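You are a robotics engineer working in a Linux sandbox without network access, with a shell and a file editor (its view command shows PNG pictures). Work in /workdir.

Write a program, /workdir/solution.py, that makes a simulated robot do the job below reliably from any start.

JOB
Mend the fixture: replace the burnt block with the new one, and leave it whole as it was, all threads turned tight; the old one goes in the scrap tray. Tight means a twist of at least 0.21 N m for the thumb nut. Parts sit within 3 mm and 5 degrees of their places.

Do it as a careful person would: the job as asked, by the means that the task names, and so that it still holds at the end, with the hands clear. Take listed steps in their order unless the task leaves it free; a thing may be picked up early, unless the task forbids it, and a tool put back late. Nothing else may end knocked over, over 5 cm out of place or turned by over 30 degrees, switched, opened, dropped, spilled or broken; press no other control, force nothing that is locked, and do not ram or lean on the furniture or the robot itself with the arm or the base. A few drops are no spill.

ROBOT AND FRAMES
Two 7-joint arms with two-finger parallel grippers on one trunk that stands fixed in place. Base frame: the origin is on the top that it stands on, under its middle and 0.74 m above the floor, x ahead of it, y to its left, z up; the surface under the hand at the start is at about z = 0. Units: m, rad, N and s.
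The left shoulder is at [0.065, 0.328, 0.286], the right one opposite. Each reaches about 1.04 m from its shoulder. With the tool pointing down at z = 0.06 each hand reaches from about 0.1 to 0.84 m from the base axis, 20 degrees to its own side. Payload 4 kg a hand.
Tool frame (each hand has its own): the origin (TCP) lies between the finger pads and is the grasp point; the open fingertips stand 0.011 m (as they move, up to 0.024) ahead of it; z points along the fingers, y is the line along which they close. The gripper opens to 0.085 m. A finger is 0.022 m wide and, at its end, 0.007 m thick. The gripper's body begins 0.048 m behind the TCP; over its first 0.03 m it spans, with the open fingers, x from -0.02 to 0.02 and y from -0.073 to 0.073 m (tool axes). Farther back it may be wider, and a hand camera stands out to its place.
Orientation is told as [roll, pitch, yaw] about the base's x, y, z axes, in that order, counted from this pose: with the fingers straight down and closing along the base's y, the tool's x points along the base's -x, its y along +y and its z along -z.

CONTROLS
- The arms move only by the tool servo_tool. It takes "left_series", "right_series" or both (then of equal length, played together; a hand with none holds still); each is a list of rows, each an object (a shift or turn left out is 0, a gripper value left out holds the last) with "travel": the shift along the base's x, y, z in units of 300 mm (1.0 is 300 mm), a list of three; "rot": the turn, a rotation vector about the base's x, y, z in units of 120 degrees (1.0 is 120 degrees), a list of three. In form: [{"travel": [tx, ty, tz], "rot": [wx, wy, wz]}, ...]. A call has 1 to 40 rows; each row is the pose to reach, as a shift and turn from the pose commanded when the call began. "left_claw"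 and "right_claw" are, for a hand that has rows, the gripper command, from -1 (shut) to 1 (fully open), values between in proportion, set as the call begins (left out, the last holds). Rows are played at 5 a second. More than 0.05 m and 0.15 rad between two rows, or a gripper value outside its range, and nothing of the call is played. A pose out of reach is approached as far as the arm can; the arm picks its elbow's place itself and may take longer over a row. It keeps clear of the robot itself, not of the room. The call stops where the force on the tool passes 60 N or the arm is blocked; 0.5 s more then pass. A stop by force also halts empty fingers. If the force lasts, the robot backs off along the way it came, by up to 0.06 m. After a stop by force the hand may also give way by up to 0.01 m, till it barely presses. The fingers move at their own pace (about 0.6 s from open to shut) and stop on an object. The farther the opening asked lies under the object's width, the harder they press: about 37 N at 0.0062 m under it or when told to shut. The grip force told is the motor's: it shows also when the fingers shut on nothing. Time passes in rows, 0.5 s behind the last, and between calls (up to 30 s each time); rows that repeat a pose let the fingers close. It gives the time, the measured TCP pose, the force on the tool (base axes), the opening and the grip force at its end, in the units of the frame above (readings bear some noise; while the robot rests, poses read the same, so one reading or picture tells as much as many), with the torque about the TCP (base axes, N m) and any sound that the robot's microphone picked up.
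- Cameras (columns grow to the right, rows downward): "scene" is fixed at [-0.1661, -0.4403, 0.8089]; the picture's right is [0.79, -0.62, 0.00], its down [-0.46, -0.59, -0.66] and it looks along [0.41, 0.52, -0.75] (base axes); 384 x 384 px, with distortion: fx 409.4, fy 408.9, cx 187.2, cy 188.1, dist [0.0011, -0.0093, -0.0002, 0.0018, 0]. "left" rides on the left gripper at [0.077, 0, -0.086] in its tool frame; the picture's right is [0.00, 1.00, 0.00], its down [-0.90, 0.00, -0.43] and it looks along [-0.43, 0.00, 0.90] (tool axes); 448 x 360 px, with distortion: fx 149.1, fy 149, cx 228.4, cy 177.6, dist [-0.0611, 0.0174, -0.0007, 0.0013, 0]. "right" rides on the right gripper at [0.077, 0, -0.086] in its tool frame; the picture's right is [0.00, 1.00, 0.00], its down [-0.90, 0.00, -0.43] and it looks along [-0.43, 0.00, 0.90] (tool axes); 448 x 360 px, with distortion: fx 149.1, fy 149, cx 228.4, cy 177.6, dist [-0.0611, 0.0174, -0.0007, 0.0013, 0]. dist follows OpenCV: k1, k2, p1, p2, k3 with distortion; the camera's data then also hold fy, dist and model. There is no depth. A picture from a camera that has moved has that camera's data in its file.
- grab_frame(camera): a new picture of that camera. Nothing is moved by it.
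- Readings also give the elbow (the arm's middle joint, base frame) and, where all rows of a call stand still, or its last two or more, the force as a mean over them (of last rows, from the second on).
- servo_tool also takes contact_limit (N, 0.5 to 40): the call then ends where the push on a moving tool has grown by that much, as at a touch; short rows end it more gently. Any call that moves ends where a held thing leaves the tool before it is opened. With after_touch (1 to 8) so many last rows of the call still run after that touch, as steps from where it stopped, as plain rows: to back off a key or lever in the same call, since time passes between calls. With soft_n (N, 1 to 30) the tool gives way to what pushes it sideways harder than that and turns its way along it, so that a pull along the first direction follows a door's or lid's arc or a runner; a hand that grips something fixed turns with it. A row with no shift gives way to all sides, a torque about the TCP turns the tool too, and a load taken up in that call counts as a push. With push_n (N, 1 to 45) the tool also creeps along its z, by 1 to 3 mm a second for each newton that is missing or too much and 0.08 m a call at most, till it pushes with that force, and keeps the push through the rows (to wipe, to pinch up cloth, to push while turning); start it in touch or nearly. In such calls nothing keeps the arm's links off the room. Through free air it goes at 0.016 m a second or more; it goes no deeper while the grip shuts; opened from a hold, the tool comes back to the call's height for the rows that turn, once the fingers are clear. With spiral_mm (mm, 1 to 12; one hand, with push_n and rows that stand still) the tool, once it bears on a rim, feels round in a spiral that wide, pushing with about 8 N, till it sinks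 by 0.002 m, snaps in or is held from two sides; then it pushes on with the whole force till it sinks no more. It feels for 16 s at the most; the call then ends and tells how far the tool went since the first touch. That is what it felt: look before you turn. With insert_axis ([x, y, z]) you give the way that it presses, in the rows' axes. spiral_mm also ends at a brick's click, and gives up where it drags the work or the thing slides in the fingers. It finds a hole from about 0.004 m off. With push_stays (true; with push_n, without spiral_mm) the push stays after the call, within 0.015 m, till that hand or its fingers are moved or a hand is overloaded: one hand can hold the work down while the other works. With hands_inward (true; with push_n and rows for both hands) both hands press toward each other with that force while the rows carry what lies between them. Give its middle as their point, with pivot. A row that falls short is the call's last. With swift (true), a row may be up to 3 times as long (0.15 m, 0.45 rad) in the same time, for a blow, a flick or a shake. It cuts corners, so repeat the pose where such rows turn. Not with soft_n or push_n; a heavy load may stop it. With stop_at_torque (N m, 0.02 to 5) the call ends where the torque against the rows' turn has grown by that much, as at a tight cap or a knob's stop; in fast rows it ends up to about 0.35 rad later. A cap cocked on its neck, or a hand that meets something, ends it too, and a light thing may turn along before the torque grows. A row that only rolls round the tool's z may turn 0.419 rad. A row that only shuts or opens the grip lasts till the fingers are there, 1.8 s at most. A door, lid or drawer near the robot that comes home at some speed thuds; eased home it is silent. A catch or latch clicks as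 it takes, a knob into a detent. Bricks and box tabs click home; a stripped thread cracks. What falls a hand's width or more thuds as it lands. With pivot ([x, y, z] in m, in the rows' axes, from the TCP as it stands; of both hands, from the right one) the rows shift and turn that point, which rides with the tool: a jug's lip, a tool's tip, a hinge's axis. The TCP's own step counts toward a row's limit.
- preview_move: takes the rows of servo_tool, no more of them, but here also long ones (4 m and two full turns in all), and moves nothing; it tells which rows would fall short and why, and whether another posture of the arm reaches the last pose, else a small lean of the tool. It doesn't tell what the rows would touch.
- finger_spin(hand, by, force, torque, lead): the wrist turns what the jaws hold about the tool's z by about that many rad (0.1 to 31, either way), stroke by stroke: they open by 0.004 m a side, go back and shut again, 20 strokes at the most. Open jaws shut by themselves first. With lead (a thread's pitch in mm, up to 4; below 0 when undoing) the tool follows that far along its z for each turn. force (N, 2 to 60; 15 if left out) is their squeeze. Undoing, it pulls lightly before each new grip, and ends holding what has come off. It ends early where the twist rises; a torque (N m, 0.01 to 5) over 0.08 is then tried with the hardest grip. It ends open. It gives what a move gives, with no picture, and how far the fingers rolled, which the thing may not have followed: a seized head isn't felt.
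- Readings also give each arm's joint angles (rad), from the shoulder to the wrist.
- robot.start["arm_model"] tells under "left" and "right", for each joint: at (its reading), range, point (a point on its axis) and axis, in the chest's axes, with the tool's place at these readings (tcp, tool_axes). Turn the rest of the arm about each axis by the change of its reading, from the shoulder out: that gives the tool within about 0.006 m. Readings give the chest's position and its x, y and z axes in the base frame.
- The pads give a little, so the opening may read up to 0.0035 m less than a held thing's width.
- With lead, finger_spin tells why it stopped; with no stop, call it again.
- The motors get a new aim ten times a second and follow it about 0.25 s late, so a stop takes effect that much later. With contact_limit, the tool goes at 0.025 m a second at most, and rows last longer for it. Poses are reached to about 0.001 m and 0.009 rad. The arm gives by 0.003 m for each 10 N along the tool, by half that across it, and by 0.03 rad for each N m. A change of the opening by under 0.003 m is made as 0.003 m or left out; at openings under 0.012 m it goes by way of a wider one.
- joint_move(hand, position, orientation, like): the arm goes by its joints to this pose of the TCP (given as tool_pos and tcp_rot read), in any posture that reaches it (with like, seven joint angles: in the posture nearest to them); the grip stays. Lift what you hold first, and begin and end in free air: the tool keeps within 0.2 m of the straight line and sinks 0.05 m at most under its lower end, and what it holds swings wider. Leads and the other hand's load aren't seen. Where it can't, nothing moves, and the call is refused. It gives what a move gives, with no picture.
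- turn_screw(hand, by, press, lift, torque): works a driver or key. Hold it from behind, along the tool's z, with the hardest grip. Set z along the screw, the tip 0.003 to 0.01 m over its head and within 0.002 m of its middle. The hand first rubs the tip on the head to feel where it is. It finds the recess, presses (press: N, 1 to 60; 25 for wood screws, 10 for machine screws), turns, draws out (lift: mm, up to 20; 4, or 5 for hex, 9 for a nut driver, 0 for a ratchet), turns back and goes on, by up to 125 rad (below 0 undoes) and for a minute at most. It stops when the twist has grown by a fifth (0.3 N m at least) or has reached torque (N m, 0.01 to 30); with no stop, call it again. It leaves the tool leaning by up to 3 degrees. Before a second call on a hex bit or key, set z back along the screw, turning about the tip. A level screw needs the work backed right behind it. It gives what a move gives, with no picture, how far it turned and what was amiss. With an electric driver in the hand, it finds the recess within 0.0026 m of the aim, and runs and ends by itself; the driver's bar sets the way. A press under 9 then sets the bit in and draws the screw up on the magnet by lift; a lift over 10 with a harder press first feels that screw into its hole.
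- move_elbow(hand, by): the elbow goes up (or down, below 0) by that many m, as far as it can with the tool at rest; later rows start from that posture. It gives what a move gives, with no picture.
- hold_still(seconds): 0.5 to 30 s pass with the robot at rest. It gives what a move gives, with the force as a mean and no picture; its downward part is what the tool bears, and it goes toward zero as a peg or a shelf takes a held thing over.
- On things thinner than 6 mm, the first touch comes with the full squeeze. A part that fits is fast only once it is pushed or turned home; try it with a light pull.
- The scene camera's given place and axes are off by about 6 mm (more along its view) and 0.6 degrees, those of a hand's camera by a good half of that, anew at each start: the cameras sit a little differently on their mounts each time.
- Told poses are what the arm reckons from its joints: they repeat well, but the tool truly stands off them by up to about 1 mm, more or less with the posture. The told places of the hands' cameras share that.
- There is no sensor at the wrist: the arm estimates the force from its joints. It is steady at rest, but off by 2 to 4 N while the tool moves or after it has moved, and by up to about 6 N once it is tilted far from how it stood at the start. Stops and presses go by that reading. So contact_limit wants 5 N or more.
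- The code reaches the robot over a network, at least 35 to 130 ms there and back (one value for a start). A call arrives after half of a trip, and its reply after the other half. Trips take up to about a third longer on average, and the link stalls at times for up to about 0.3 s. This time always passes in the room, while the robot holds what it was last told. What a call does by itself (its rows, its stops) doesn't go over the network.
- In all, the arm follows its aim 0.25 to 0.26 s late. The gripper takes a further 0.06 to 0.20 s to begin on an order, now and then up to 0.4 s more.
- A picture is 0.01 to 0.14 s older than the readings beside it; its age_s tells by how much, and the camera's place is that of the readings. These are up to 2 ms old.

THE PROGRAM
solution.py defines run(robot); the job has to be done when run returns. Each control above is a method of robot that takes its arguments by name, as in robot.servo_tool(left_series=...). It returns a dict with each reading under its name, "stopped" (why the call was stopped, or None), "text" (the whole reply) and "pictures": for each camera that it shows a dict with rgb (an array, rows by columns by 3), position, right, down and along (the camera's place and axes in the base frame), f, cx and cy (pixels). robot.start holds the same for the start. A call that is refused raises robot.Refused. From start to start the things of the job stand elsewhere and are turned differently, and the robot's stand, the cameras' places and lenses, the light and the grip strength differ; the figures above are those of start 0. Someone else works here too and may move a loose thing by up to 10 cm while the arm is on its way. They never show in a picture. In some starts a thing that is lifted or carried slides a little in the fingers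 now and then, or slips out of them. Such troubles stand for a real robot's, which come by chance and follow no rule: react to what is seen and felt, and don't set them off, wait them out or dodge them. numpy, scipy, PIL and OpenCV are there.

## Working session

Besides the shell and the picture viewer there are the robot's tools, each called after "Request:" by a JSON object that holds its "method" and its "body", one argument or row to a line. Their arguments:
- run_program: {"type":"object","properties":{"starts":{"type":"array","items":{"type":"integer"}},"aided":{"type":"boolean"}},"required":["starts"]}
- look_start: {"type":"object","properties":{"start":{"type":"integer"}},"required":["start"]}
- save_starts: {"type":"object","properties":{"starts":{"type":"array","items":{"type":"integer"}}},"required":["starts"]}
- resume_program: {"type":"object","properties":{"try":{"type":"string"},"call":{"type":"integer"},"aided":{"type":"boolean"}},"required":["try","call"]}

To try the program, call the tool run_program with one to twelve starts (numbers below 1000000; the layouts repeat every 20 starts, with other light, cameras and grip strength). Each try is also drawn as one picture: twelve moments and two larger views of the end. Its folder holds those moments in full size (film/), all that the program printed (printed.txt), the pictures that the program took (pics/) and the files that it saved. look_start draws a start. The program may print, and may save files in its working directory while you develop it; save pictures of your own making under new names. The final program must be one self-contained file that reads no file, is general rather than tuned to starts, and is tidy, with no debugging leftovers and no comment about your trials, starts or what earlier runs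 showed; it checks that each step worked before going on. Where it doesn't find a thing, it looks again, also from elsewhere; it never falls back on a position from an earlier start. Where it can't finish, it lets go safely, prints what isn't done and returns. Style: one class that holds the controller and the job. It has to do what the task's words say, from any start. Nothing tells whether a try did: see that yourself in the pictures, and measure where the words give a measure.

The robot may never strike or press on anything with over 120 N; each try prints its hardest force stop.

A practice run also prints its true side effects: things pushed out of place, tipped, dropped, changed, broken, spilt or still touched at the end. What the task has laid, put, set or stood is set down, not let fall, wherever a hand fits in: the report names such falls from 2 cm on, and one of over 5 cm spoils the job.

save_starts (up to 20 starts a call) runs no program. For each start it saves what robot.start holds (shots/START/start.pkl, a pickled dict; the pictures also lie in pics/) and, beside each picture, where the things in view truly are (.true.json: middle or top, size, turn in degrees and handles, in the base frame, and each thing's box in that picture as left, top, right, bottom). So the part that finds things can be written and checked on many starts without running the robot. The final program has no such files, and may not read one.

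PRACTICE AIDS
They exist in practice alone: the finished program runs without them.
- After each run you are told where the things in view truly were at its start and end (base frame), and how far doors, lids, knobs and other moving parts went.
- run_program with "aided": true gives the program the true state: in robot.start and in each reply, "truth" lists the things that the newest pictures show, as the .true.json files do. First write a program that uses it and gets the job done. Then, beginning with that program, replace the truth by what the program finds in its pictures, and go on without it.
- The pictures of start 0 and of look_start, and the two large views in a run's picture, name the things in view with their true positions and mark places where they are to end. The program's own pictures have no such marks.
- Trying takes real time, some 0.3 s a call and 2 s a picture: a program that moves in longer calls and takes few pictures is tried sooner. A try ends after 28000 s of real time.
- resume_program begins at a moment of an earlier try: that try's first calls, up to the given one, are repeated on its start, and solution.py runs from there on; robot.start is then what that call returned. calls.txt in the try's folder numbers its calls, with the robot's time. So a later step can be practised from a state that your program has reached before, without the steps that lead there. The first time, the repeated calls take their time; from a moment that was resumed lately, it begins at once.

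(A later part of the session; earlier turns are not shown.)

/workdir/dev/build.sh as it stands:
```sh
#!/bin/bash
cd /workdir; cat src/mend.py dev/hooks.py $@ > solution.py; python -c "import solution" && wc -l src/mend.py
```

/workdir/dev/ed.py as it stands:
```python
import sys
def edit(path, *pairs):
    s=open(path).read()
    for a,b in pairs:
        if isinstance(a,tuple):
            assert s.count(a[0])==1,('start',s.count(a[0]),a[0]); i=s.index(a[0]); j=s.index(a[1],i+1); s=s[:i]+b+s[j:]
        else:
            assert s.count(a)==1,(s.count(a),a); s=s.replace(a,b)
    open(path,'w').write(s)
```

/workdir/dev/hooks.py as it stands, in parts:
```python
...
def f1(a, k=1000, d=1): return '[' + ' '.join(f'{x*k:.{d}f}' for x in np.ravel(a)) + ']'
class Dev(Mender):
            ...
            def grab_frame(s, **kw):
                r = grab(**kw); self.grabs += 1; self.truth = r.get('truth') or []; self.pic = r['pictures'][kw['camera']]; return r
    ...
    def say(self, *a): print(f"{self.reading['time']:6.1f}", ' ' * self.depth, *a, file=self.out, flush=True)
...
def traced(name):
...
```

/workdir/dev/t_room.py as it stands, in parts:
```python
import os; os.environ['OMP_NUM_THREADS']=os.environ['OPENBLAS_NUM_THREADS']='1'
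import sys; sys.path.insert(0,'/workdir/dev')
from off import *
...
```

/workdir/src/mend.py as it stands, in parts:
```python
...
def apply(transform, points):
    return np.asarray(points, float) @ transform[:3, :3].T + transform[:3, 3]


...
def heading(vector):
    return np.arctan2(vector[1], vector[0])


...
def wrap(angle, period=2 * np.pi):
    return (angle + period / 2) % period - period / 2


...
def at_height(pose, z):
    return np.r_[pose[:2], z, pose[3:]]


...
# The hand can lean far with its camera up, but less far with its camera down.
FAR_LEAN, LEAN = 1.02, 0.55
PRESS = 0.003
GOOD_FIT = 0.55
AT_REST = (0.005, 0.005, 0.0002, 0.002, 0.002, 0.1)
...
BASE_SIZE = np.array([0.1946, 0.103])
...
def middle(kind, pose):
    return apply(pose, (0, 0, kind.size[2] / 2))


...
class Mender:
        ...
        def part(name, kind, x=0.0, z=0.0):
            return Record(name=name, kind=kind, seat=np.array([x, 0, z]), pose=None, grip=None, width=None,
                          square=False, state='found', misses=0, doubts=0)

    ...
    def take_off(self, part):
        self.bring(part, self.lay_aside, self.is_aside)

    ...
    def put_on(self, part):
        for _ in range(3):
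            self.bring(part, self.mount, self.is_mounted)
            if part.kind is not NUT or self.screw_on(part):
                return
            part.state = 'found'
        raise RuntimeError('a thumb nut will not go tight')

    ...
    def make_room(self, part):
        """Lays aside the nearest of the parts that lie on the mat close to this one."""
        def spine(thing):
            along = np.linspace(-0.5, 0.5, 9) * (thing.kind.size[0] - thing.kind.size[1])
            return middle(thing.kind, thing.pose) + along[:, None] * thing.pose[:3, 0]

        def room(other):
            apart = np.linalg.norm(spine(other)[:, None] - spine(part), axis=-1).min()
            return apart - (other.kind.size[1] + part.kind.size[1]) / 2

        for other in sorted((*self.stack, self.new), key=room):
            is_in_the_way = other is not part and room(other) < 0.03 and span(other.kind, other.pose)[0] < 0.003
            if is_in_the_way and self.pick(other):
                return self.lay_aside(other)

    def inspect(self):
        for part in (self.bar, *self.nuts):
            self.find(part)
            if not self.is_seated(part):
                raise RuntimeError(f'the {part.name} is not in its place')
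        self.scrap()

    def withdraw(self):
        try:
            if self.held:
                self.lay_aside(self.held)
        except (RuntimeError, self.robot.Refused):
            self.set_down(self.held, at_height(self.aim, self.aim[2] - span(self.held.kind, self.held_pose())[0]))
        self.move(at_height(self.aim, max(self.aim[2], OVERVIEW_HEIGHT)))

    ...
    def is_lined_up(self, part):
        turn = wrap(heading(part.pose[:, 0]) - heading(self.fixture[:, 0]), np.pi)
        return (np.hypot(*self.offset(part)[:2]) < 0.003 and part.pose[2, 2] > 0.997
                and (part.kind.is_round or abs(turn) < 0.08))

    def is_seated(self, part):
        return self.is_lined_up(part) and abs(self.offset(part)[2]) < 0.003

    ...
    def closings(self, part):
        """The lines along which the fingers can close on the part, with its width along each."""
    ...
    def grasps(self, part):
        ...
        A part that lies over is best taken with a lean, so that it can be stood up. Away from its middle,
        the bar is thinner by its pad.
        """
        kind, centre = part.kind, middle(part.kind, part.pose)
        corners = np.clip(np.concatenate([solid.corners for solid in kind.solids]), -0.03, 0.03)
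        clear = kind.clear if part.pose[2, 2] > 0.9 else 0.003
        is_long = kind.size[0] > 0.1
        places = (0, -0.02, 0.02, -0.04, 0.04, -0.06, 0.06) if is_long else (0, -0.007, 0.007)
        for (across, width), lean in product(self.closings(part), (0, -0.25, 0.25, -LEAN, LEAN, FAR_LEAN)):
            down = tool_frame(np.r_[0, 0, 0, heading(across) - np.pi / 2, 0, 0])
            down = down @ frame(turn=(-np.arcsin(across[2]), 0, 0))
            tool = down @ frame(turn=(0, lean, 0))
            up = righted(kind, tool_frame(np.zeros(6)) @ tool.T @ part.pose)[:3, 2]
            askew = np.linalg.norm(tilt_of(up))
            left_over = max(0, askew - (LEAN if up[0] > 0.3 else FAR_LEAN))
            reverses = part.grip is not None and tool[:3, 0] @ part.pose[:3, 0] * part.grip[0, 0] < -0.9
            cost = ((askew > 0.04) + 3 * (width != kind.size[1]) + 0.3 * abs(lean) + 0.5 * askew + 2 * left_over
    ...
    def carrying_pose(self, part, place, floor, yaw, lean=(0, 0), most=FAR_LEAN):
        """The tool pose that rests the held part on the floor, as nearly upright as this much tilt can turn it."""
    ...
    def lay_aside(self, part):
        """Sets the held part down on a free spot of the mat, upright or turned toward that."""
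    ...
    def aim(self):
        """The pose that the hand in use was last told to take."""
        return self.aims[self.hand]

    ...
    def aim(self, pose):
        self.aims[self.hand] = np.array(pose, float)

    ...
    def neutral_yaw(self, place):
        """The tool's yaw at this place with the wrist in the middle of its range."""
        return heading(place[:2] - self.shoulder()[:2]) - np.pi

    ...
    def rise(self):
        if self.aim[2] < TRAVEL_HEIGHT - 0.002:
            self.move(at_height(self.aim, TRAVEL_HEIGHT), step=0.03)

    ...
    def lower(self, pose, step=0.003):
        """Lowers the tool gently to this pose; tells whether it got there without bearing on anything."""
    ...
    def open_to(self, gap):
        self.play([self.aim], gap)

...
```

```bash
cd /workdir && awk '$1>650 && $1<830' runs/037_start170/out.txt | grep -v "LOOK\|> find\|> set_down\|> spot_is" | sed 's/  */ /g' | sed -E 's/ q \[.*\] el [0-9.]+//; s/ F \[[^]]*\]//' | awk '!/^ [0-9.]+ \. / || /STOP/ || /gap \[(1|2)[0-9]\./' | cut -c1-150 | head -90
```

```text
 650.6 . 9 to [210.0 30.0 145.0] [-0.36 0.00 0.00] err [0.3 -0.6 -0.3] [4 1 -3] gap [12.4] 
 650.6 DETECT sleeve 0.81 place [210.0 30.0 20.0] at [209.6 25.8 10.1] up [0.24 0.97 -0.00] E [-0.4 -0.2 1.1] yaw -0.0 tilt 90/90
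 650.6 > pick sleeve
 650.6 > grasp sleeve
 661.0 fit sleeve 0.93 at [206.2 12.0 10.1] moved [0.2 0.7 0.0] E [-0.1 0.5 1.1] yaw 0.0 tilt 90/90
 664.9 . 1 to [210.9 30.3 28.8] [-1.82 -0.24 0.06] err [0.4 -0.6 -0.4] [2 -4 5] gap [18.4] 
 664.9 NOT SQUARE sleeve width 0.02 up in tool [0.97 0.00 -0.25] at [-13.4 -0.0 22.3]
 670.3 . 13 to [210.9 30.3 145.0] [-1.82 -0.24 0.06] err [0.0 -0.4 0.7] [2 -1 2] gap [18.4] 
 670.3 > lay_aside sleeve
 674.5 . 17 to [227.6 62.4 145.0] [-0.78 0.39 0.39] err [-0.6 -0.3 -0.1] [-4 -1 1] gap [18.4] 
 675.7 . 3 to [227.6 62.4 83.0] [-0.78 0.39 0.39] err [0.1 -0.3 0.1] [1 1 -1] gap [18.4] 
 678.0 . 8 to [227.6 62.4 43.0] [-0.78 0.39 0.39] err [-0.3 0.2 0.1] [-0 0 -0] gap [18.4] 
 679.9 . 6 to [227.6 62.4 30.0] [-0.78 0.39 0.39] err [0.4 0.1 3.7] [-1 2 -2] gap [18.4] STOP stopped in row 6 (right hand): the force on the tool cha
 680.8 . 2 to [228.0 62.5 31.3] [-0.78 0.39 0.39] err [0.1 0.0 2.4] [-0 1 1] gap [18.4] 
 687.1 fit sleeve 0.44 at [214.5 75.6 0.0] moved [-5.5 5.6 0.0] E [1.5 -2.4 6.0] yaw -0.0 tilt 0/90
 687.1 > search sleeve
 687.1 > examine sleeve
 695.3 DETECT sleeve 0.79 place [212.5 77.5 20.0] at [212.5 78.0 10.1] up [-0.71 0.71 -0.00] E [-0.5 -0.0 1.1] yaw 0.0 tilt 90/90
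 695.3 > pick sleeve
 695.3 > grasp sleeve
 707.6 fit sleeve 0.70 at [222.8 67.5 10.1] moved [-0.3 0.1 0.0] E [-0.8 0.1 1.1] yaw 0.0 tilt 90/90
 710.7 . 7 to [221.7 68.6 24.8] [-0.78 0.72 0.72] err [-0.3 0.4 3.3] [-1 -11 -10] gap [33.6] STOP stopped in row 7 (right hand): the force on the tool
 713.0 < grasp FALSE
 713.0 < pick FALSE
 716.9 fit sleeve 0.79 at [222.8 67.7 10.1] moved [-0.0 0.2 0.0] E [-0.8 0.3 1.1] yaw 0.0 tilt 90/90
 716.9 > examine sleeve
 723.2 DETECT sleeve 0.87 place [212.2 78.3 10.1] at [212.6 77.8 9.7] up [0.71 -0.70 0.07] E [-0.4 -0.2 0.7] yaw 0.0 tilt 86/90
 723.2 > pick sleeve
 723.2 > grasp sleeve
 733.5 fit sleeve 0.74 at [201.6 88.9 8.6] moved [-0.3 0.5 0.0] E [-0.7 0.4 0.7] yaw 0.0 tilt 86/90
 738.2 < grasp FALSE
 738.2 < pick FALSE
 738.2 > make_room sleeve
 738.2 > pick thumb nut
 738.2 > grasp thumb nut
 749.0 fit thumb nut 0.00 at [171.1 69.6 -0.0] moved [0.7 -0.3 -0.0] E [67.1 -15.4 -0.5] yaw -0.0 tilt 0/0
 749.0 fit thumb nut 0.00 at [170.6 69.8 15.0] moved [0.1 -0.0 -0.0] E [66.6 -15.2 -0.5] yaw -0.0 tilt 0/0
 749.0 < grasp FALSE
 749.0 < pick FALSE
 752.2 fit sleeve 0.99 at [202.0 88.2 8.6] moved [0.3 -0.7 0.0] E [-0.2 -0.1 0.7] yaw 0.0 tilt 86/90
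 752.2 > examine sleeve
 758.9 DETECT sleeve 0.81 place [212.8 77.9 9.7] at [212.7 77.9 9.8] up [0.72 -0.69 0.05] E [-0.3 -0.1 0.8] yaw 0.0 tilt 87/90
 758.9 > pick sleeve
 758.9 > grasp sleeve
 772.7 fit sleeve 0.74 at [201.5 88.6 9.0] moved [-0.4 0.3 0.0] E [-0.8 0.0 0.8] yaw 0.0 tilt 87/90
 777.1 < grasp FALSE
 777.1 < pick FALSE
 781.0 fit sleeve 0.78 at [200.3 89.4 9.0] moved [-1.1 0.9 0.0] E [-1.9 1.0 0.8] yaw 0.0 tilt 87/90
 781.0 > examine sleeve
 787.1 DETECT sleeve 0.81 place [211.1 79.0 9.8] at [212.0 78.2 10.1] up [0.71 -0.71 0.00] E [-1.0 0.2 1.1] yaw -0.0 tilt 90/90
 787.1 > pick sleeve
 787.1 > grasp sleeve
 798.0 fit sleeve 0.78 at [201.6 88.5 10.1] moved [0.2 -0.2 0.0] E [-0.8 -0.0 1.1] yaw -0.0 tilt 90/90
 801.1 . 7 to [221.7 68.4 24.8] [-0.79 0.72 0.72] err [-0.3 -0.1 5.0] [-5 4 1] gap [33.6] STOP stopped in row 7 (right hand): the force on the tool ch
 805.1 . 1 to [221.8 68.2 28.9] [-0.79 0.72 0.72] err [0.0 0.1 0.3] [-3 1 -3] gap [18.4] 
 805.1 NOT SQUARE sleeve width 0.02 up in tool [-0.52 0.00 -0.85] at [-1.3 -0.0 34.4]
 810.5 . 13 to [221.8 68.2 145.0] [-0.79 0.72 0.72] err [-0.4 0.0 -0.6] [-2 2 -1] gap [18.4] 
 810.5 > lay_aside sleeve
 815.4 . 21 to [243.5 53.5 145.0] [-2.35 -0.39 0.39] err [0.2 -0.3 -0.1] [2 -0 -4] gap [18.4] 
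 816.6 . 3 to [243.5 53.5 78.6] [-2.35 -0.39 0.39] err [0.0 -0.2 -0.4] [3 1 -3] gap [18.4] 
 818.9 . 8 to [243.5 53.5 38.6] [-2.35 -0.39 0.39] err [0.1 0.1 -0.8] [3 1 -3] gap [18.4] 
 820.8 . 6 to [243.5 53.5 25.6] [-2.35 -0.39 0.39] err [0.3 0.5 3.3] [3 -4 2] gap [18.4] STOP stopped in row 6 (right hand): the force on the tool cha
 821.7 . 2 to [243.8 54.0 26.5] [-2.35 -0.39 0.39] err [0.0 0.1 2.2] [0 -3 3] gap [18.4] 
 829.6 fit sleeve 0.95 at [230.7 41.4 0.0] moved [0.7 1.4 0.0] E [-0.3 0.4 0.0] yaw 0.0 tilt 0/0
 829.6 > pick sleeve
 829.6 > grasp sleeve
```

```bash
cd /workdir && cat > /tmp/e.py <<'EOF'
import sys; sys.path.insert(0,'/workdir/dev')
from ed import edit
edit('/workdir/src/mend.py',
("product(self.closings(part), (0, -0.25, 0.25, -LEAN, LEAN, FAR_LEAN)):", "product(self.closings(part), GRIP_LEANS):"),
("FAR_LEAN, LEAN = 1.02, 0.55\n", "FAR_LEAN, LEAN = 1.02, 0.55\nGRIP_LEANS = (0, -0.12, 0.12, -0.28, 0.28, -LEAN, LEAN, FAR_LEAN)\n"),
("""                return self.lay_aside(other)

""","""                return self.lay_aside(other)
        if part.misses > 2:
            self.dig_out(part)

    def dig_out(self, part):
        \"\"\"Frees a part that has fallen on the fixture or against it: the topmost part comes off for a while.\"\"\"
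        fitted = [other for other in (self.new, *self.stack) if other is not part and self.is_seated(other)]
        place = apply(np.linalg.inv(self.fixture), middle(part.kind, part.pose))
        if fitted and (np.abs(place[:2]) < BASE_SIZE / 2 + 0.04).all() and not self.is_lined_up(part):
            goes_back = fitted[-1].state == 'bedded'
            self.take_off(fitted[-1])
            self.take_off(part)
            if goes_back:
                self.put_on(fitted[-1])

"""))
EOF
python /tmp/e.py; python dev/t_room.py 840 0 | grep -v "^\[\["; cat dev/x_slip.py
```

```text
block 3 of 120 
plate 4 of 120 
sleeve0 4 of 120 
sleeve1 8 of 120 
bar 8 of 120 
nut0 11 of 120 
nut1 13 of 120 
Counter({'': 789, 'post': 33, 'dig': 15, 'stud': 3})
time 0.07955229679743449 0.35022687911987305

# ---- experiment: let go of some parts on the way, to exercise the recovery
class Slip(Dev):
    def run(self):
        self.rng = np.random.default_rng(int(self.reading['right_tool_pos'][0] * 1e5) + int(self.robot.start['pictures']['scene']['f'] * 100) + 7)
        self.when = set(self.rng.choice(14, 3, replace=False).tolist()); self.carry = -1; self.armed = False
        super().run()
    def bring(self, *a):
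        self.carry += 1; self.armed = self.carry in self.when
        return super().bring(*a)
    def travel(self, pose, gap=None):
        if self.held and self.armed:
            self.armed = False; share = self.rng.uniform(0, 1); p = self.held
            route = self.route(pose); way = route[int(share * (len(route) - 1))]
            self.move(*route[:int(share * (len(route) - 1)) + 1])
            self.open_to(p.width + 0.008); self.open_to(p.width - 0.0075)
            self.say('SLIP', p.name, 'at', f1(self.aim[:3]))
        return super().travel(pose, gap)
Dev = Slip
```

```bash
cd /workdir && cat > /tmp/e.py <<'EOF'
import sys; sys.path.insert(0,'/workdir/dev')
from ed import edit
edit('/workdir/src/mend.py',
("product(self.closings(part), GRIP_LEANS):", "product(self.closings(part), (0, -0.25, 0.25, -LEAN, LEAN, FAR_LEAN)):"),
("GRIP_LEANS = (0, -0.12, 0.12, -0.28, 0.28, -LEAN, LEAN, FAR_LEAN)\n", ""))
EOF
python /tmp/e.py
cat > dev/x_beside.py <<'EOF'

# ---- experiment: let a part fall on the fixture's base beside the plate; in some runs pretend that no grasp fits till parts are off
class Beside(Dev):
    def run(self):
        self.rng2 = np.random.default_rng(int(self.reading['right_tool_pos'][0] * 1e5) + int(self.robot.start['pictures']['scene']['f'] * 100) + 7)
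        self.when = {int(self.rng2.choice([0, 1, 3])): 0, int(self.rng2.choice([10, 10, 12, 13, 13])): int(self.rng2.integers(3))}
        self.carry = -1; self.armed = None; self.level = 0; self.blocked = None
        self.say('SLIP plan', str(self.when).replace(' ', ''))
        super().run()
    def bring(self, *a):
        if not self.level:
            self.carry += 1; self.armed = self.when.get(self.carry)
        self.level += 1
        try: return super().bring(*a)
        finally: self.level -= 1
    def seated(self): return sum(self.is_seated(p) for p in (self.new, *self.stack))
    def grasps(self, part):
        if self.blocked and self.blocked[0] is part:
            if self.seated() > self.blocked[1]: return iter(())
            self.blocked = None
        return super().grasps(part)
    def travel(self, pose, gap=None):
        if self.held and self.armed is not None:
            p, layers = self.held, self.armed; self.armed = None
            side = 1 if self.fixture[0, 1] > 0 else -1
            place = apply(self.fixture, (self.rng2.uniform(-0.035, 0.035), side * (0.031 + p.kind.size[1] / 2), 0))
            yaw = self.neutral_yaw(place) + wrap(heading(self.fixture[:, 0]) + np.pi / 2 - self.neutral_yaw(place), np.pi)
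            goal = self.carrying_pose(p, place, 0.012, yaw)
            super().travel(goal); self.lower(at_height(goal, goal[2] + 0.004), step=0.006)
            self.open_to(p.width + 0.008); self.rise(); self.open_to(p.width - 0.0075)
            self.say('SLIP', p.name, 'at', f1(self.aim[:3]))
            if layers: self.blocked = (p, self.seated() - layers)
            return False
        return super().travel(pose, gap)
for _n in ['dig_out']: traced(_n)
Dev = Beside
EOF
dev/build.sh dev/x_beside.py
```

```text
1423 src/mend.py
```

Request:
{"method": "run_program", "body": {
  "starts": [173,180,184,187,191,197],
  "aided": true
}}

```text
start 173: the program ran to its end; ended at 1317 s after 737 calls; force stops 0; side effects: none; picture: runs/038_start173/film.png
truly, at the start (base frame, m): new block middle [0.201, 0.025, 0.013], turned 158.0 degrees; nest plate middle [0.155, 0.18, 0.033], turned -90.0 degrees; bridge bar middle [0.155, 0.18, 0.065], turned -90.0 degrees; white sleeve middle [0.155, 0.24, 0.051], turned -90.0 degrees; white sleeve middle [0.155, 0.12, 0.051], turned -90.0 degrees; thumb nut middle [0.155, 0.24, 0.083], turned -90.0 degrees; thumb nut middle [0.155, 0.12, 0.083], turned -90.0 degrees; scrap tray top [0.095, -0.15, 0.004], turned -93.0 degrees; fixture leaflet middle [0.438, 0.185, 0.133], turned -86.0 degrees
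truly, at the end (base frame, m): new block middle [0.155, 0.18, 0.025], turned 90.0 degrees; nest plate middle [0.155, 0.18, 0.033], turned -90.0 degrees; bridge bar middle [0.155, 0.179, 0.065], turned -90.0 degrees; white sleeve middle [0.155, 0.121, 0.051], turned -89.0 degrees; thumb nut middle [0.155, 0.24, 0.083], turned 79.0 degrees; thumb nut middle [0.155, 0.12, 0.083], turned 13.0 degrees; burnt block middle [0.094, -0.15, 0.017], turned -68.0 degrees; scrap tray top [0.095, -0.15, 0.004], turned -93.0 degrees; scrap tray middle [0.095, -0.15, 0.014], turned -93.0 degrees

start 180: the program ran to its end; ended at 1299 s after 727 calls; force stops 0; side effects: none; picture: runs/038_start180/film.png
truly, at the start (base frame, m): new block middle [0.192, -0.017, 0.013], turned 38.0 degrees; nest plate middle [0.205, 0.13, 0.033], turned -90.0 degrees; bridge bar middle [0.205, 0.13, 0.065], turned -90.0 degrees; white sleeve middle [0.205, 0.19, 0.051], turned -90.0 degrees; white sleeve middle [0.205, 0.07, 0.051], turned -90.0 degrees; thumb nut middle [0.205, 0.19, 0.083], turned -90.0 degrees; thumb nut middle [0.205, 0.07, 0.083], turned -90.0 degrees; burnt block middle [0.205, 0.13, 0.025], turned -90.0 degrees; scrap tray top [0.145, -0.2, 0.004], turned -93.0 degrees; fixture leaflet middle [0.5, 0.174, 0.133], turned -84.0 degrees; scrap tray middle [0.145, -0.2, 0.014], turned -93.0 degrees
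truly, at the end (base frame, m): new block middle [0.205, 0.13, 0.025], turned 90.0 degrees; nest plate middle [0.205, 0.131, 0.033], turned -90.0 degrees; bridge bar middle [0.205, 0.131, 0.065], turned -90.0 degrees; white sleeve middle [0.206, 0.07, 0.051], turned -52.0 degrees; thumb nut middle [0.205, 0.19, 0.083], turned 26.0 degrees; thumb nut middle [0.205, 0.07, 0.083], turned 15.0 degrees; burnt block middle [0.148, -0.206, 0.017], turned -118.0 degrees; scrap tray top [0.145, -0.2, 0.004], turned -93.0 degrees; scrap tray middle [0.145, -0.2, 0.014], turned -93.0 degrees

start 184: the program ran to its end; ended at 1138 s after 601 calls; force stops 0; side effects: none; picture: runs/038_start184/film.png
truly, at the start (base frame, m): new block middle [0.213, -0.049, 0.013], turned 167.0 degrees; nest plate middle [0.205, 0.13, 0.033], turned -90.0 degrees; bridge bar middle [0.205, 0.13, 0.065], turned -90.0 degrees; white sleeve middle [0.205, 0.19, 0.051], turned -90.0 degrees; white sleeve middle [0.205, 0.07, 0.051], turned -90.0 degrees; thumb nut middle [0.205, 0.19, 0.083], turned -90.0 degrees; thumb nut middle [0.205, 0.07, 0.083], turned -90.0 degrees; burnt block middle [0.205, 0.13, 0.025], turned -90.0 degrees; scrap tray top [0.145, -0.2, 0.004], turned -93.0 degrees; fixture leaflet middle [0.503, 0.203, 0.133], turned -93.0 degrees; scrap tray middle [0.145, -0.2, 0.014], turned -93.0 degrees
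truly, at the end (base frame, m): new block middle [0.205, 0.13, 0.025], turned -90.0 degrees; nest plate middle [0.206, 0.13, 0.033], turned -90.0 degrees; bridge bar middle [0.205, 0.13, 0.065], turned -90.0 degrees; white sleeve middle [0.205, 0.19, 0.051], turned -171.0 degrees; white sleeve middle [0.205, 0.07, 0.051], turned -83.0 degrees; thumb nut middle [0.205, 0.19, 0.083], turned 16.0 degrees; thumb nut middle [0.205, 0.07, 0.083], turned 110.0 degrees; burnt block middle [0.146, -0.205, 0.017], turned -119.0 degrees; scrap tray top [0.145, -0.2, 0.004], turned -93.0 degrees; scrap tray middle [0.145, -0.2, 0.014], turned -93.0 degrees

start 187: the program ran to its end; ended at 1414 s after 775 calls; force stops 0; side effects: none; picture: runs/038_start187/film.png
truly, at the start (base frame, m): new block middle [0.111, 0.202, 0.013], turned -62.0 degrees; nest plate middle [0.205, 0.13, 0.033], turned -90.0 degrees; bridge bar middle [0.205, 0.13, 0.065], turned -90.0 degrees; white sleeve middle [0.205, 0.19, 0.051], turned -90.0 degrees; thumb nut middle [0.205, 0.19, 0.083], turned -90.0 degrees; thumb nut middle [0.205, 0.07, 0.083], turned -90.0 degrees; burnt block middle [0.205, 0.13, 0.025], turned -90.0 degrees; scrap tray top [0.145, -0.2, 0.004], turned -93.0 degrees; fixture leaflet middle [0.439, 0.176, 0.133], turned -82.0 degrees
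truly, at the end (base frame, m): new block middle [0.205, 0.13, 0.025], turned 90.0 degrees; nest plate middle [0.205, 0.13, 0.033], turned -90.0 degrees; bridge bar middle [0.205, 0.13, 0.065], turned -90.0 degrees; white sleeve middle [0.205, 0.07, 0.051], turned -57.0 degrees; thumb nut middle [0.205, 0.19, 0.083], turned -22.0 degrees; thumb nut middle [0.205, 0.07, 0.083], turned 101.0 degrees; burnt block middle [0.148, -0.194, 0.017], turned -117.0 degrees; scrap tray top [0.145, -0.2, 0.004], turned -93.0 degrees; scrap tray middle [0.145, -0.2, 0.014], turned -93.0 degrees

start 191: the program ran to its end; ended at 1151 s after 618 calls; force stops 0; side effects: none; picture: runs/038_start191/film.png
truly, at the start (base frame, m): new block middle [0.057, 0.074, 0.013], turned -171.0 degrees; nest plate middle [0.155, 0.13, 0.033], turned -90.0 degrees; bridge bar middle [0.155, 0.13, 0.065], turned -90.0 degrees; white sleeve middle [0.155, 0.19, 0.051], turned -90.0 degrees; white sleeve middle [0.155, 0.07, 0.051], turned -90.0 degrees; thumb nut middle [0.155, 0.19, 0.083], turned -90.0 degrees; thumb nut middle [0.155, 0.07, 0.083], turned -90.0 degrees; scrap tray top [0.217, -0.137, 0.004], turned 116.0 degrees; fixture leaflet middle [0.455, 0.124, 0.133], turned -93.0 degrees; scrap tray middle [0.217, -0.137, 0.014], turned 116.0 degrees
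truly, at the end (base frame, m): new block middle [0.155, 0.13, 0.025], turned -90.0 degrees; nest plate middle [0.154, 0.13, 0.033], turned -90.0 degrees; bridge bar middle [0.155, 0.13, 0.065], turned -90.0 degrees; white sleeve middle [0.155, 0.191, 0.051], turned -74.0 degrees; white sleeve middle [0.155, 0.07, 0.051], turned -82.0 degrees; thumb nut middle [0.155, 0.19, 0.083], turned 98.0 degrees; thumb nut middle [0.155, 0.07, 0.083], turned -49.0 degrees; burnt block middle [0.218, -0.136, 0.017], turned -120.0 degrees; scrap tray top [0.217, -0.137, 0.004], turned 116.0 degrees; scrap tray middle [0.217, -0.137, 0.014], turned 116.0 degrees; fixture leaflet middle [0.455, 0.124, 0.133], turned -93.0 degrees

start 197: the program ran to its end; ended at 1452 s after 820 calls; force stops 0; side effects: none; picture: runs/038_start197/film.png
truly, at the start (base frame, m): new block middle [0.282, -0.093, 0.013], turned 81.0 degrees; nest plate middle [0.195, -0.23, 0.033], turned 90.0 degrees; bridge bar middle [0.195, -0.23, 0.065], turned 90.0 degrees; white sleeve middle [0.195, -0.29, 0.051], turned 90.0 degrees; white sleeve middle [0.195, -0.17, 0.051], turned 90.0 degrees; thumb nut middle [0.195, -0.29, 0.083], turned 90.0 degrees; thumb nut middle [0.195, -0.17, 0.083], turned 90.0 degrees; burnt block middle [0.195, -0.23, 0.025], turned 90.0 degrees; scrap tray top [0.255, 0.1, 0.004], turned 87.0 degrees
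truly, at the end (base frame, m): new block middle [0.195, -0.23, 0.025], turned 90.0 degrees; nest plate middle [0.195, -0.23, 0.033], turned 90.0 degrees; bridge bar middle [0.195, -0.231, 0.065], turned 90.0 degrees; white sleeve middle [0.195, -0.29, 0.051], turned 70.0 degrees; white sleeve middle [0.195, -0.17, 0.051], turned 61.0 degrees; thumb nut middle [0.195, -0.29, 0.083], turned -96.0 degrees; thumb nut middle [0.195, -0.17, 0.083], turned -141.0 degrees; burnt block middle [0.256, 0.099, 0.017], turned 121.0 degrees; scrap tray top [0.255, 0.1, 0.004], turned 87.0 degrees; scrap tray middle [0.255, 0.1, 0.014], turned 87.0 degrees
```

```bash
cd /workdir && cp dev/mend_035.py solution.py; python dev/sum.py 038 | grep -v "FIXTURE\|odd" | cut -c1-200; for s in 173 180 184 187 191 197; do echo -n "$s: "; grep -E "SLIP|dig_out|pick FALSE|thud|NOT SQUARE|60 N|blocked|CRASH" runs/038_start$s/out.txt | sed -E 's/  */ /g; s/ at \[.*//; s/ width.*//; s/ \. .*heard/ heard/; s/< pick FALSE/miss/' | awk '{$1=int($1)}1' | tr '\n' ';' | cut -c1-520; echo; done
```

```text
== 038_start173  | 1317.0  END real 1773
   mounts block:0 plate:0 sleeve:1 sleeve:0 sleeve:0 sleeve:0 bar:0 nut:0 nut:0 | spins 4.992T 0.96T 6.074T 0.192T | picks 25 overviews 3
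== 038_start180  | 1298.5  END real 1815
   mounts block:0 plate:0 sleeve:0 sleeve:0 plate:0 sleeve:2 sleeve:2 bar:1 nut:0 nut:0 | spins 4.992T 0.559T 4.992T 0.384T | picks 29 overviews 3
== 038_start184  | 1138.0  END real 1582
   mounts block:0 plate:0 sleeve:0 sleeve:0 sleeve:2 bar:0 nut:2 nut:0 | spins 4.974T 0.384T 4.992T 0.559T | picks 19 overviews 3
== 038_start187  | 1414.2  END real 1945
   mounts block:0 plate:0 sleeve:0 sleeve:0 plate:0 sleeve:0 sleeve:2 bar:0 nut:1 nut:0 | spins 4.992T 0.559T 4.992T 0.541T | picks 32 overviews 3
== 038_start191  | 1150.5  END real 1586
   mounts block:0 plate:0 sleeve:0 sleeve:0 bar:0 nut:0 nut:0 nut:0 | spins 5.62T 0.192T 5.411T 3.142T | picks 17 overviews 3
== 038_start197  | 1452.4  END real 2032
   mounts block:0 plate:1 sleeve:0 sleeve:0 bar:0 nut:0 sleeve:0 bar:0 nut:0 nut:0 | spins 5.236T 0.942T 4.992T 5.411T | picks 35 overviews 3
173: 0 SLIP plan {0:0,10:1};245 SLIP thumb nut;268 miss;717 SLIP sleeve;723 miss;732 miss;741 miss;751 miss;760 miss;760 > dig_out sleeve;

180: 0 SLIP plan {3:0,10:2};372 SLIP sleeve;393 NOT SQUARE sleeve;625 SLIP sleeve;631 miss;640 miss;649 miss;658 miss;667 miss;667 > dig_out sleeve;704 miss;713 miss;721 miss;721 > dig_out sleeve;735 NOT SQUARE nest plate;

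184: 0 SLIP plan {0:0,10:0};205 SLIP thumb nut;540 heard: thud'];540 miss;644 SLIP sleeve;663 NOT SQUARE sleeve;692 miss;

187: 0 SLIP plan {0:0,10:2};210 SLIP thumb nut;521 NOT SQUARE new block;678 SLIP sleeve;685 miss;694 miss;703 miss;712 miss;722 miss;722 > dig_out sleeve;760 miss;768 miss;777 miss;777 > dig_out sleeve;866 miss;893 NOT SQUARE nest plate;

191: 0 SLIP plan {0:0,12:0};231 SLIP thumb nut;537 NOT SQUARE new block;762 SLIP thumb nut;

197: 0 SLIP plan {1:0,12:2};343 SLIP thumb nut;675 miss;750 SLIP thumb nut;756 miss;766 miss;784 miss;794 miss;805 miss;815 miss;857 miss;866 miss;876 miss;876 > dig_out thumb nut;914 miss;924 miss;934 miss;934 > dig_out thumb nut;
```

```bash
cd /workdir && for s in 191 197; do echo == $s; grep -B2 -A3 SPIN runs/038_start$s/out.txt | sed -E 's/  */ /g; s/ q \[.*\] el [0-9.]+//' | tail -11 | cut -c1-210; done; echo; grep -h SPIN runs/0[23]*/out.txt | awk '{n++; if (n%2==0) print $3}' | sort -n | awk '{a[NR]=$1} END{print NR, a[int(NR*.5)], a[int(NR*.9)], a[int(NR*.97)], a[NR]}'; python - <<'EOF'
import glob,re
for f in sorted(glob.glob('/workdir/runs/0[23]*/out.txt')):
    seq=[];cur=None
    for l in open(f):
        if '> screw_on' in l: cur=[]; seq.append(cur)
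        if 'SPIN' in l and cur is not None: cur.append((float(l.split()[2]),'torque' in l))
    for c in seq:
        if c and (len(c)!=2 or c[-1][0]>1.2): print(f.split('/')[-2],c)
EOF
cat dev/x_tight.py | head -40
```

```text
== 191
 932.7 > find thumb nut
 933.9 . 3 to [155.3 69.3 145.0] [0.30 -0.00 0.00] err [0.1 0.1 0.0] [0 1 -2] F [1 2 -0] gap [43.6] 
--
1066.4 . 1 to [155.7 190.0 101.5] [-4.10 0.00 0.00] err [-0.1 0.0 -0.7] [7 -1 -6] F [1 1 0] gap [42.0] 
1068.8 . 7 to [155.7 190.0 102.5] [-1.74 0.00 0.00] err [0.2 -0.8 -0.4] [1 3 -5] F [-1 2 0] gap [42.0] 
1068.8 SPIN 5.411 the twist at the wrist rose to the torque asked for [0.1561, 0.1897, 0.101] 
1109.2 . 12 to [155.7 190.0 101.5] [-1.74 0.00 0.00] err [0.4 -0.1 0.1] [2 -2 -2] F [1 0 0] gap [41.6] 
1109.2 SPIN 3.142 the twist at the wrist rose to the torque asked for [0.1559, 0.19, 0.1006] 
1138.2 . 1 to [155.9 190.0 100.6] [-1.85 -0.01 0.00] err [0.0 0.0 0.0] [0 0 0] F [0 0 -1] gap [44.8] 
1138.2 > find thumb nut
1139.5 . 3 to [155.9 190.0 145.0] [-1.85 -0.01 0.00] err [-0.4 -0.3 0.5] [-0 2 -1] F [2 0 0] gap [44.8] 
== 197
1250.0 > find thumb nut
1251.2 . 3 to [195.9 -289.2 145.0] [-2.10 -0.00 -0.00] err [0.8 0.6 0.3] [0 0 0] F [0 1 -0] gap [42.9] 
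--
1364.5 . 1 to [195.4 -169.8 101.5] [-6.81 0.00 0.00] err [-0.4 0.2 0.3] [0 0 -0] F [-0 1 1] gap [42.0] 
1368.9 . 13 to [195.4 -169.8 102.5] [-2.10 0.00 0.00] err [0.1 -0.5 0.5] [6 1 -3] F [-1 2 -1] gap [42.0] 
1368.9 SPIN 4.992 the twist at the wrist rose to the torque asked for [0.195, -0.17, 0.1026] 
1403.3 . 34 to [195.4 -169.8 102.6] [-2.10 0.00 0.00] err [0.9 -0.1 -0.2] [-3 -2 1] F [-1 1 -0] gap [42.0] 
1403.3 SPIN 5.411 the twist at the wrist rose to the torque asked for [0.1956, -0.1716, 0.1023] 
1439.1 . 1 to [195.6 -171.6 102.3] [-4.44 -0.00 -0.00] err [0.0 0.0 0.0] [0 0 0] F [1 2 -0] gap [42.9] 
1439.1 > find thumb nut
1440.3 . 3 to [195.6 -171.6 145.0] [-4.44 -0.00 -0.00] err [0.4 0.0 0.0] [0 0 0] F [-1 1 -0] gap [42.9] 

195 0.785 5.62 8.151 12.008
021_start13 [(4.992, True), (0.384, True), (0.541, True), (0.524, True), (0.541, True)]
021_start17 [(4.992, True), (0.628, True), (5.428, True), (5.411, True), (5.428, True)]
023_start16 [(4.992, True), (8.814, True)]
023_start19 [(9.652, False), (11.345, True), (0.681, True)]
023_start19 [(12.008, False), (5.707, True), (0.017, True)]
026_start18 [(5.009, True), (1.274, True)]
028_start27 [(4.992, True), (5.62, True)]
030_start51 [(5.411, True), (6.528, True)]
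031_start45 [(5.393, True), (3.159, True)]
031_start52 [(7.854, False), (0.942, True), (0.367, True)]
033_start38 [(12.008, False), (5.044, True), (0.541, True)]
033_start38 [(6.109, False), (6.458, False), (6.458, False), (6.458, False), (0.436, True)]
038_start191 [(5.411, True), (3.142, True)]
038_start197 [(4.992, True), (5.411, True)]


def run(robot):
    d = Dev(robot) if 'right' in robot.start.get('pictures', {}) and 'left' in robot.start['pictures'] else None
    if d is None:
        d = Mender.__new__(Mender); d.robot, d.reading, d.aims, d.held = robot, robot.start, {}, None
    d.hand = 'right'; d.aim = d.measured(); start = d.aim.copy(); start[:2] = (0.1552, 0.1201); start[4:] = 0
    def show(tag):
        r = d.reading; t = robot.grab_frame(camera='right').get('truth') or []
        n = [x for x in t if x['name'] == 'thumb nut' and x['centre'][2] > 0.05]
        print(f"{tag:8s} t={r['time']:.0f} yaw={np.degrees(d.measured()[3]):.1f} aim={np.degrees(d.aim[3]):.1f} Tz={r['right_ft_torque'][2]} F={r['right_contact_force']} gap={d.gap()} nut={[(x['yaw'], x['centre'][2]) for x in n]} {(r['stopped'] or '')[:50]}")
    def stroke(by, per, torque):
        path = np.linspace(d.aim, d.aim + [0, 0, by / 2 / np.pi * PITCH, by, 0, 0], int(abs(by) / per) + 1)[1:]
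        d.reading = robot.servo_tool(**d.rows([*path, path[-1], path[-1]]), stop_at_torque=torque)
        d.aim = d.measured() if d.reading['stopped'] else path[-1]
        return d.reading['stopped']
    d.move(start); show('start')
    for k in range(3):
        d.close_on(0.03); show('grip')
        s = stroke(-3.0, 0.1, 0.4); show('stroke')
        if s: break
        d.open_to(0.042); d.move(at_height(start, d.aim[2]))
    for k in range(8):
        d.move(d.aim - [0, 0, 0, 0.03, 0, 0]); show('step')
    d.open_to(0.042); show('open')
    for force in (15, 40, 40):
        d.move(at_height(start, 0.1012))
        d.reading = robot.finger_spin(hand='right', by=3, lead=1.25, torque=0.5, force=force); d.aim = d.measured()
        show(f"spin{force} {d.reading['fingers rolled']}")
```

```bash
cd /workdir && grep -h finger_spin runs/038_start191/calls.txt | tail -2; grep -h finger_spin runs/038_start197/calls.txt | tail -2
cat > solution.py <<'EOF'
import numpy as np
def run(robot):
    r = robot.start
    hand = min(('left', 'right'), key=lambda h: r[h + '_tool_pos'][2])
    def show(tag):
        t = robot.grab_frame(camera=hand).get('truth') or []
        n = min((x for x in t if x['name'] == 'thumb nut'), key=lambda x: np.linalg.norm(np.subtract(x['centre'], r[hand + '_tool_pos'])))
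        print(tag, 'tool', round(np.degrees(r[hand + '_tcp_rot'][2]), 1), 'Tz', r[hand + '_ft_torque'][2], 'nut', n['yaw'], n['centre'][2], (r.get('stopped') or '')[:30])
    def play(turns, **k):
        return robot.servo_tool(**{hand + '_series': [{'rot': [0, 0, a / np.radians(120)]} for a in turns]}, **k)
    show('start')
    r = play(np.linspace(0, 0.4, 5))
    r = play([0, 0, 0], **{hand + '_claw': -1}); show('grip')
    for k in range(8):
        r = play([-0.015, -0.015, -0.015]); show('step')
    r = play([0, 0], **{hand + '_claw': 0}); show('open')
EOF
```

```text
599 1106.2 s finger_spin
601 1136.9 s finger_spin
801 1395.9 s finger_spin
803 1438.3 s finger_spin
```

```bash
cd /workdir && sed -i 's/\[-0.015, -0.015, -0.015\]/[-0.01, -0.01, -0.01]/' solution.py
```

```text
(no output)
```

Request:
{"method": "resume_program", "body": {
  "try": "038_start197",
  "call": 803,
  "aided": true
}}

```text
start 197: the program ran to its end; ended at 1454 s after 22 calls; force stops 0; side effects: none; picture: runs/039_start197/film.png
truly, at the start (base frame, m): new block middle [0.282, -0.093, 0.013], turned 81.0 degrees; nest plate middle [0.195, -0.23, 0.033], turned 90.0 degrees; bridge bar middle [0.195, -0.23, 0.065], turned 90.0 degrees; white sleeve middle [0.195, -0.29, 0.051], turned 90.0 degrees; white sleeve middle [0.195, -0.17, 0.051], turned 90.0 degrees; thumb nut middle [0.195, -0.29, 0.083], turned 90.0 degrees; thumb nut middle [0.195, -0.17, 0.083], turned 90.0 degrees; burnt block middle [0.195, -0.23, 0.025], turned 90.0 degrees; scrap tray top [0.255, 0.1, 0.004], turned 87.0 degrees
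truly, at the end (base frame, m): new block middle [0.195, -0.23, 0.025], turned 90.0 degrees; nest plate middle [0.195, -0.23, 0.033], turned 90.0 degrees; bridge bar middle [0.195, -0.231, 0.065], turned 90.0 degrees; white sleeve middle [0.195, -0.29, 0.051], turned 70.0 degrees; white sleeve middle [0.195, -0.17, 0.051], turned 61.0 degrees; thumb nut middle [0.195, -0.29, 0.083], turned -96.0 degrees; thumb nut middle [0.195, -0.17, 0.083], turned -141.0 degrees; burnt block middle [0.256, 0.099, 0.017], turned 121.0 degrees; scrap tray top [0.255, 0.1, 0.004], turned 87.0 degrees; scrap tray middle [0.255, 0.1, 0.014], turned 87.0 degrees; fixture leaflet middle [-0.102, -0.286, 0.133], turned 92.0 degrees
start tool 105.8 Tz -0.05 nut -141.0 0.083 the twist at the wrist rose to
grip tool 128.7 Tz -0.1 nut -141.0 0.083 
step tool 128.4 Tz -0.02 nut -141.0 0.083 
step tool 127.6 Tz -0.01 nut -141.0 0.083 
step tool 127.2 Tz 0.09 nut -141.0 0.083 
step tool 126.7 Tz 0.1 nut -141.0 0.083 
step tool 125.8 Tz 0.14 nut -141.0 0.083 
step tool 125.4 Tz 0.02 nut -141.0 0.083 
step tool 124.9 Tz 0.2 nut -141.0 0.083 
step tool 124.5 Tz 0.0 nut -141.0 0.083 
open tool 123.9 Tz 0.05 nut -141.0 0.083
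```

```bash
cd /workdir && sed -i 's/\[-0.01, -0.01, -0.01\]/[-0.035, -0.035, -0.035]/' solution.py
```

```text
(no output)
```

Request:
{"method": "resume_program", "body": {
  "try": "038_start197",
  "call": 803,
  "aided": true
}}

```text
start 197: the program ran to its end; ended at 1454 s after 22 calls; force stops 0; side effects: none; picture: runs/040_start197/film.png
truly, at the start (base frame, m): new block middle [0.282, -0.093, 0.013], turned 81.0 degrees; nest plate middle [0.195, -0.23, 0.033], turned 90.0 degrees; bridge bar middle [0.195, -0.23, 0.065], turned 90.0 degrees; white sleeve middle [0.195, -0.29, 0.051], turned 90.0 degrees; white sleeve middle [0.195, -0.17, 0.051], turned 90.0 degrees; thumb nut middle [0.195, -0.29, 0.083], turned 90.0 degrees; thumb nut middle [0.195, -0.17, 0.083], turned 90.0 degrees; burnt block middle [0.195, -0.23, 0.025], turned 90.0 degrees; scrap tray top [0.255, 0.1, 0.004], turned 87.0 degrees
truly, at the end (base frame, m): new block middle [0.195, -0.23, 0.025], turned 90.0 degrees; nest plate middle [0.195, -0.23, 0.033], turned 90.0 degrees; bridge bar middle [0.195, -0.231, 0.065], turned 90.0 degrees; white sleeve middle [0.195, -0.29, 0.051], turned 70.0 degrees; white sleeve middle [0.195, -0.17, 0.051], turned 61.0 degrees; thumb nut middle [0.195, -0.29, 0.083], turned -96.0 degrees; thumb nut middle [0.195, -0.17, 0.083], turned -141.0 degrees; burnt block middle [0.256, 0.099, 0.017], turned 121.0 degrees; scrap tray top [0.255, 0.1, 0.004], turned 87.0 degrees; scrap tray middle [0.255, 0.1, 0.014], turned 87.0 degrees; fixture leaflet middle [-0.102, -0.286, 0.133], turned 92.0 degrees
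start tool 105.8 Tz -0.05 nut -141.0 0.083 the twist at the wrist rose to
grip tool 128.7 Tz 0.05 nut -141.0 0.083 
step tool 126.9 Tz 0.21 nut -141.0 0.083 
step tool 124.9 Tz -0.03 nut -141.0 0.083 
step tool 122.8 Tz 0.11 nut -141.0 0.083 
step tool 120.5 Tz -0.13 nut -141.0 0.083 
step tool 118.5 Tz -0.05 nut -141.0 0.083 
step tool 116.4 Tz 0.02 nut -141.0 0.083 
step tool 114.4 Tz -0.06 nut -141.0 0.083 
step tool 112.0 Tz -0.08 nut -141.0 0.083 
open tool 112.5 Tz 0.05 nut -141.0 0.083
```

```bash
cd /workdir && sed -i "s/'Tz', r\[hand + '_ft_torque'\]\[2\],/'T', r[hand + '_ft_torque'], 'gap', r[hand + '_finger_gap'], r[hand + '_finger_force'], r[hand + '_tool_pos'],/; s/range(8)/range(5)/" solution.py; grep -B1 -A1 "gap\|Tz" runs/020*/printed.txt runs/022*/printed.txt 2>/dev/null | cut -d- -f2- | cut -c1-150 | head -20
```

```text
1.7, -0.8] gap=0.0421 nut=[(56.0, 0.084)] 
3.1, 0.2] gap=0.0276 nut=[(56.0, 0.084)] 
138.6 aim=-138.2 Tz=0.18 F=[6.3, 0.7, -0.4] gap=0.0276 nut=[(-116.0, 0.084)] 
0.7, -4.4, -0.3] gap=0.0289 nut=[(-117.0, 0.084)] 
76.7 aim=-76.7 Tz=0.15 F=[1.8, -1.7, 0.9] gap=0.0289 nut=[(132.0, 0.083)] stopped in row 20 (right hand): the torque grew by
77.4 aim=-78.4 Tz=0.49 F=[2.1, -1.8, 1.4] gap=0.0289 nut=[(131.0, 0.083)] 
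79.2 aim=-80.2 Tz=0.45 F=[1.9, -1.9, 1.5] gap=0.0289 nut=[(131.0, 0.083)] 
81.1 aim=-81.9 Tz=0.56 F=[1.2, -2.8, 1.7] gap=0.0291 nut=[(131.0, 0.083)] 
82.7 aim=-83.6 Tz=0.52 F=[1.1, -3.0, 1.6] gap=0.0291 nut=[(130.0, 0.083)] 
84.4 aim=-85.3 Tz=0.46 F=[1.9, -3.1, 2.2] gap=0.0291 nut=[(130.0, 0.083)] 
86.3 aim=-87.0 Tz=0.44 F=[0.9, -3.0, 2.2] gap=0.0296 nut=[(130.0, 0.083)] 
88.0 aim=-88.8 Tz=0.5 F=[1.2, -2.8, 1.6] gap=0.0296 nut=[(129.0, 0.083)] 
89.7 aim=-90.5 Tz=0.32 F=[1.5, -4.0, 1.3] gap=0.0296 nut=[(129.0, 0.083)] 
90.3 aim=-90.5 Tz=0.11 F=[1.5, -4.8, 1.3] gap=0.0416 nut=[(129.0, 0.083)] 
0.8, -2.4] gap=0.0447 nut=[(124.0, 0.083)] the twist at the wrist rose to the torque asked fo
0.4, -0.5, -0.1] gap=0.0447 nut=[(120.0, 0.083)] the twist at the wrist rose to the torque asked fo
2.1, 0.7] gap=0.0447 nut=[(116.0, 0.083)] the twist at the wrist rose to the torque asked fo
```

Request:
{"method": "resume_program", "body": {
  "try": "038_start197",
  "call": 803,
  "aided": true
}}

```text
start 197: the program ran to its end; ended at 1450 s after 16 calls; force stops 0; side effects: none; picture: runs/041_start197/film.png
truly, at the start (base frame, m): new block middle [0.282, -0.093, 0.013], turned 81.0 degrees; nest plate middle [0.195, -0.23, 0.033], turned 90.0 degrees; bridge bar middle [0.195, -0.23, 0.065], turned 90.0 degrees; white sleeve middle [0.195, -0.29, 0.051], turned 90.0 degrees; white sleeve middle [0.195, -0.17, 0.051], turned 90.0 degrees; thumb nut middle [0.195, -0.29, 0.083], turned 90.0 degrees; thumb nut middle [0.195, -0.17, 0.083], turned 90.0 degrees; burnt block middle [0.195, -0.23, 0.025], turned 90.0 degrees; scrap tray top [0.255, 0.1, 0.004], turned 87.0 degrees
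truly, at the end (base frame, m): new block middle [0.195, -0.23, 0.025], turned 90.0 degrees; nest plate middle [0.195, -0.23, 0.033], turned 90.0 degrees; bridge bar middle [0.195, -0.231, 0.065], turned 90.0 degrees; white sleeve middle [0.195, -0.29, 0.051], turned 70.0 degrees; white sleeve middle [0.195, -0.17, 0.051], turned 61.0 degrees; thumb nut middle [0.195, -0.29, 0.083], turned -96.0 degrees; thumb nut middle [0.195, -0.17, 0.083], turned -141.0 degrees; burnt block middle [0.256, 0.099, 0.017], turned 121.0 degrees; scrap tray top [0.255, 0.1, 0.004], turned 87.0 degrees; scrap tray middle [0.255, 0.1, 0.014], turned 87.0 degrees; fixture leaflet middle [-0.102, -0.286, 0.133], turned 92.0 degrees
start tool 105.8 T [-0.11, -0.15, -0.05] gap 0.0429 0.2 [0.1956, -0.1716, 0.1024] nut -141.0 0.083 the twist at the wrist rose to
grip tool 128.7 T [-0.49, -0.18, -0.1] gap 0.03 44.6 [0.1961, -0.171, 0.1024] nut -141.0 0.083 
step tool 126.9 T [-0.13, -0.45, 0.21] gap 0.03 44.9 [0.1959, -0.1709, 0.1023] nut -141.0 0.083 
step tool 124.9 T [0.04, -0.58, -0.03] gap 0.03 44.7 [0.196, -0.171, 0.1022] nut -141.0 0.083 
step tool 122.8 T [0.03, -0.43, -0.01] gap 0.0297 44.8 [0.1957, -0.1708, 0.1022] nut -141.0 0.083 
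step tool 120.5 T [-0.26, -0.19, -0.13] gap 0.0297 45.0 [0.1959, -0.1711, 0.1021] nut -141.0 0.083 
step tool 118.5 T [0.03, -0.5, -0.05] gap 0.0297 44.5 [0.1961, -0.1715, 0.1021] nut -141.0 0.083 
open tool 118.4 T [-0.13, -0.33, 0.07] gap 0.0423 0.0 [0.1961, -0.1714, 0.1021] nut -141.0 0.083
```

```bash
cd /workdir && cat > solution.py <<'EOF'
import numpy as np
def run(robot):
    r = robot.start
    hand = min(('left', 'right'), key=lambda h: r[h + '_tool_pos'][2])
    def nut():
        t = robot.grab_frame(camera=hand).get('truth') or []
        return min((x for x in t if x['name'] == 'thumb nut'), key=lambda x: np.linalg.norm(np.subtract(x['centre'], r[hand + '_tool_pos'])))
    def show(tag):
        print(tag, round(np.degrees(r[hand + '_tcp_rot'][2]), 1), 'Tz', r[hand + '_ft_torque'][2], 'F', r[hand + '_contact_force'], 'gap', r[hand + '_finger_gap'], r[hand + '_tool_pos'], 'nut', nut()['yaw'])
    def play(turns, travel=(0, 0, 0), **k):
        return robot.servo_tool(**{hand + '_series': [{'travel': list(np.array(travel) / 0.3), 'rot': [0, 0, a / np.radians(120)]} for a in turns]}, **k)
    for z, turn in ((0.1024, 0.0), (0.1024, 0.8), (0.1008, 0.8)):
        r = play(np.linspace(0, turn, 9), np.array([0.1953, -0.1698, z]) - r[hand + '_tool_pos'])
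        r = play([0, 0, 0], **{hand + '_claw': -1}); show('grip')
        for k in range(2):
            r = play([-0.05, -0.1, -0.1, -0.1, -0.1]); show(' step')
        r = play([0, 0], **{hand + '_claw': 0})
EOF
```

```text
(no output)
```

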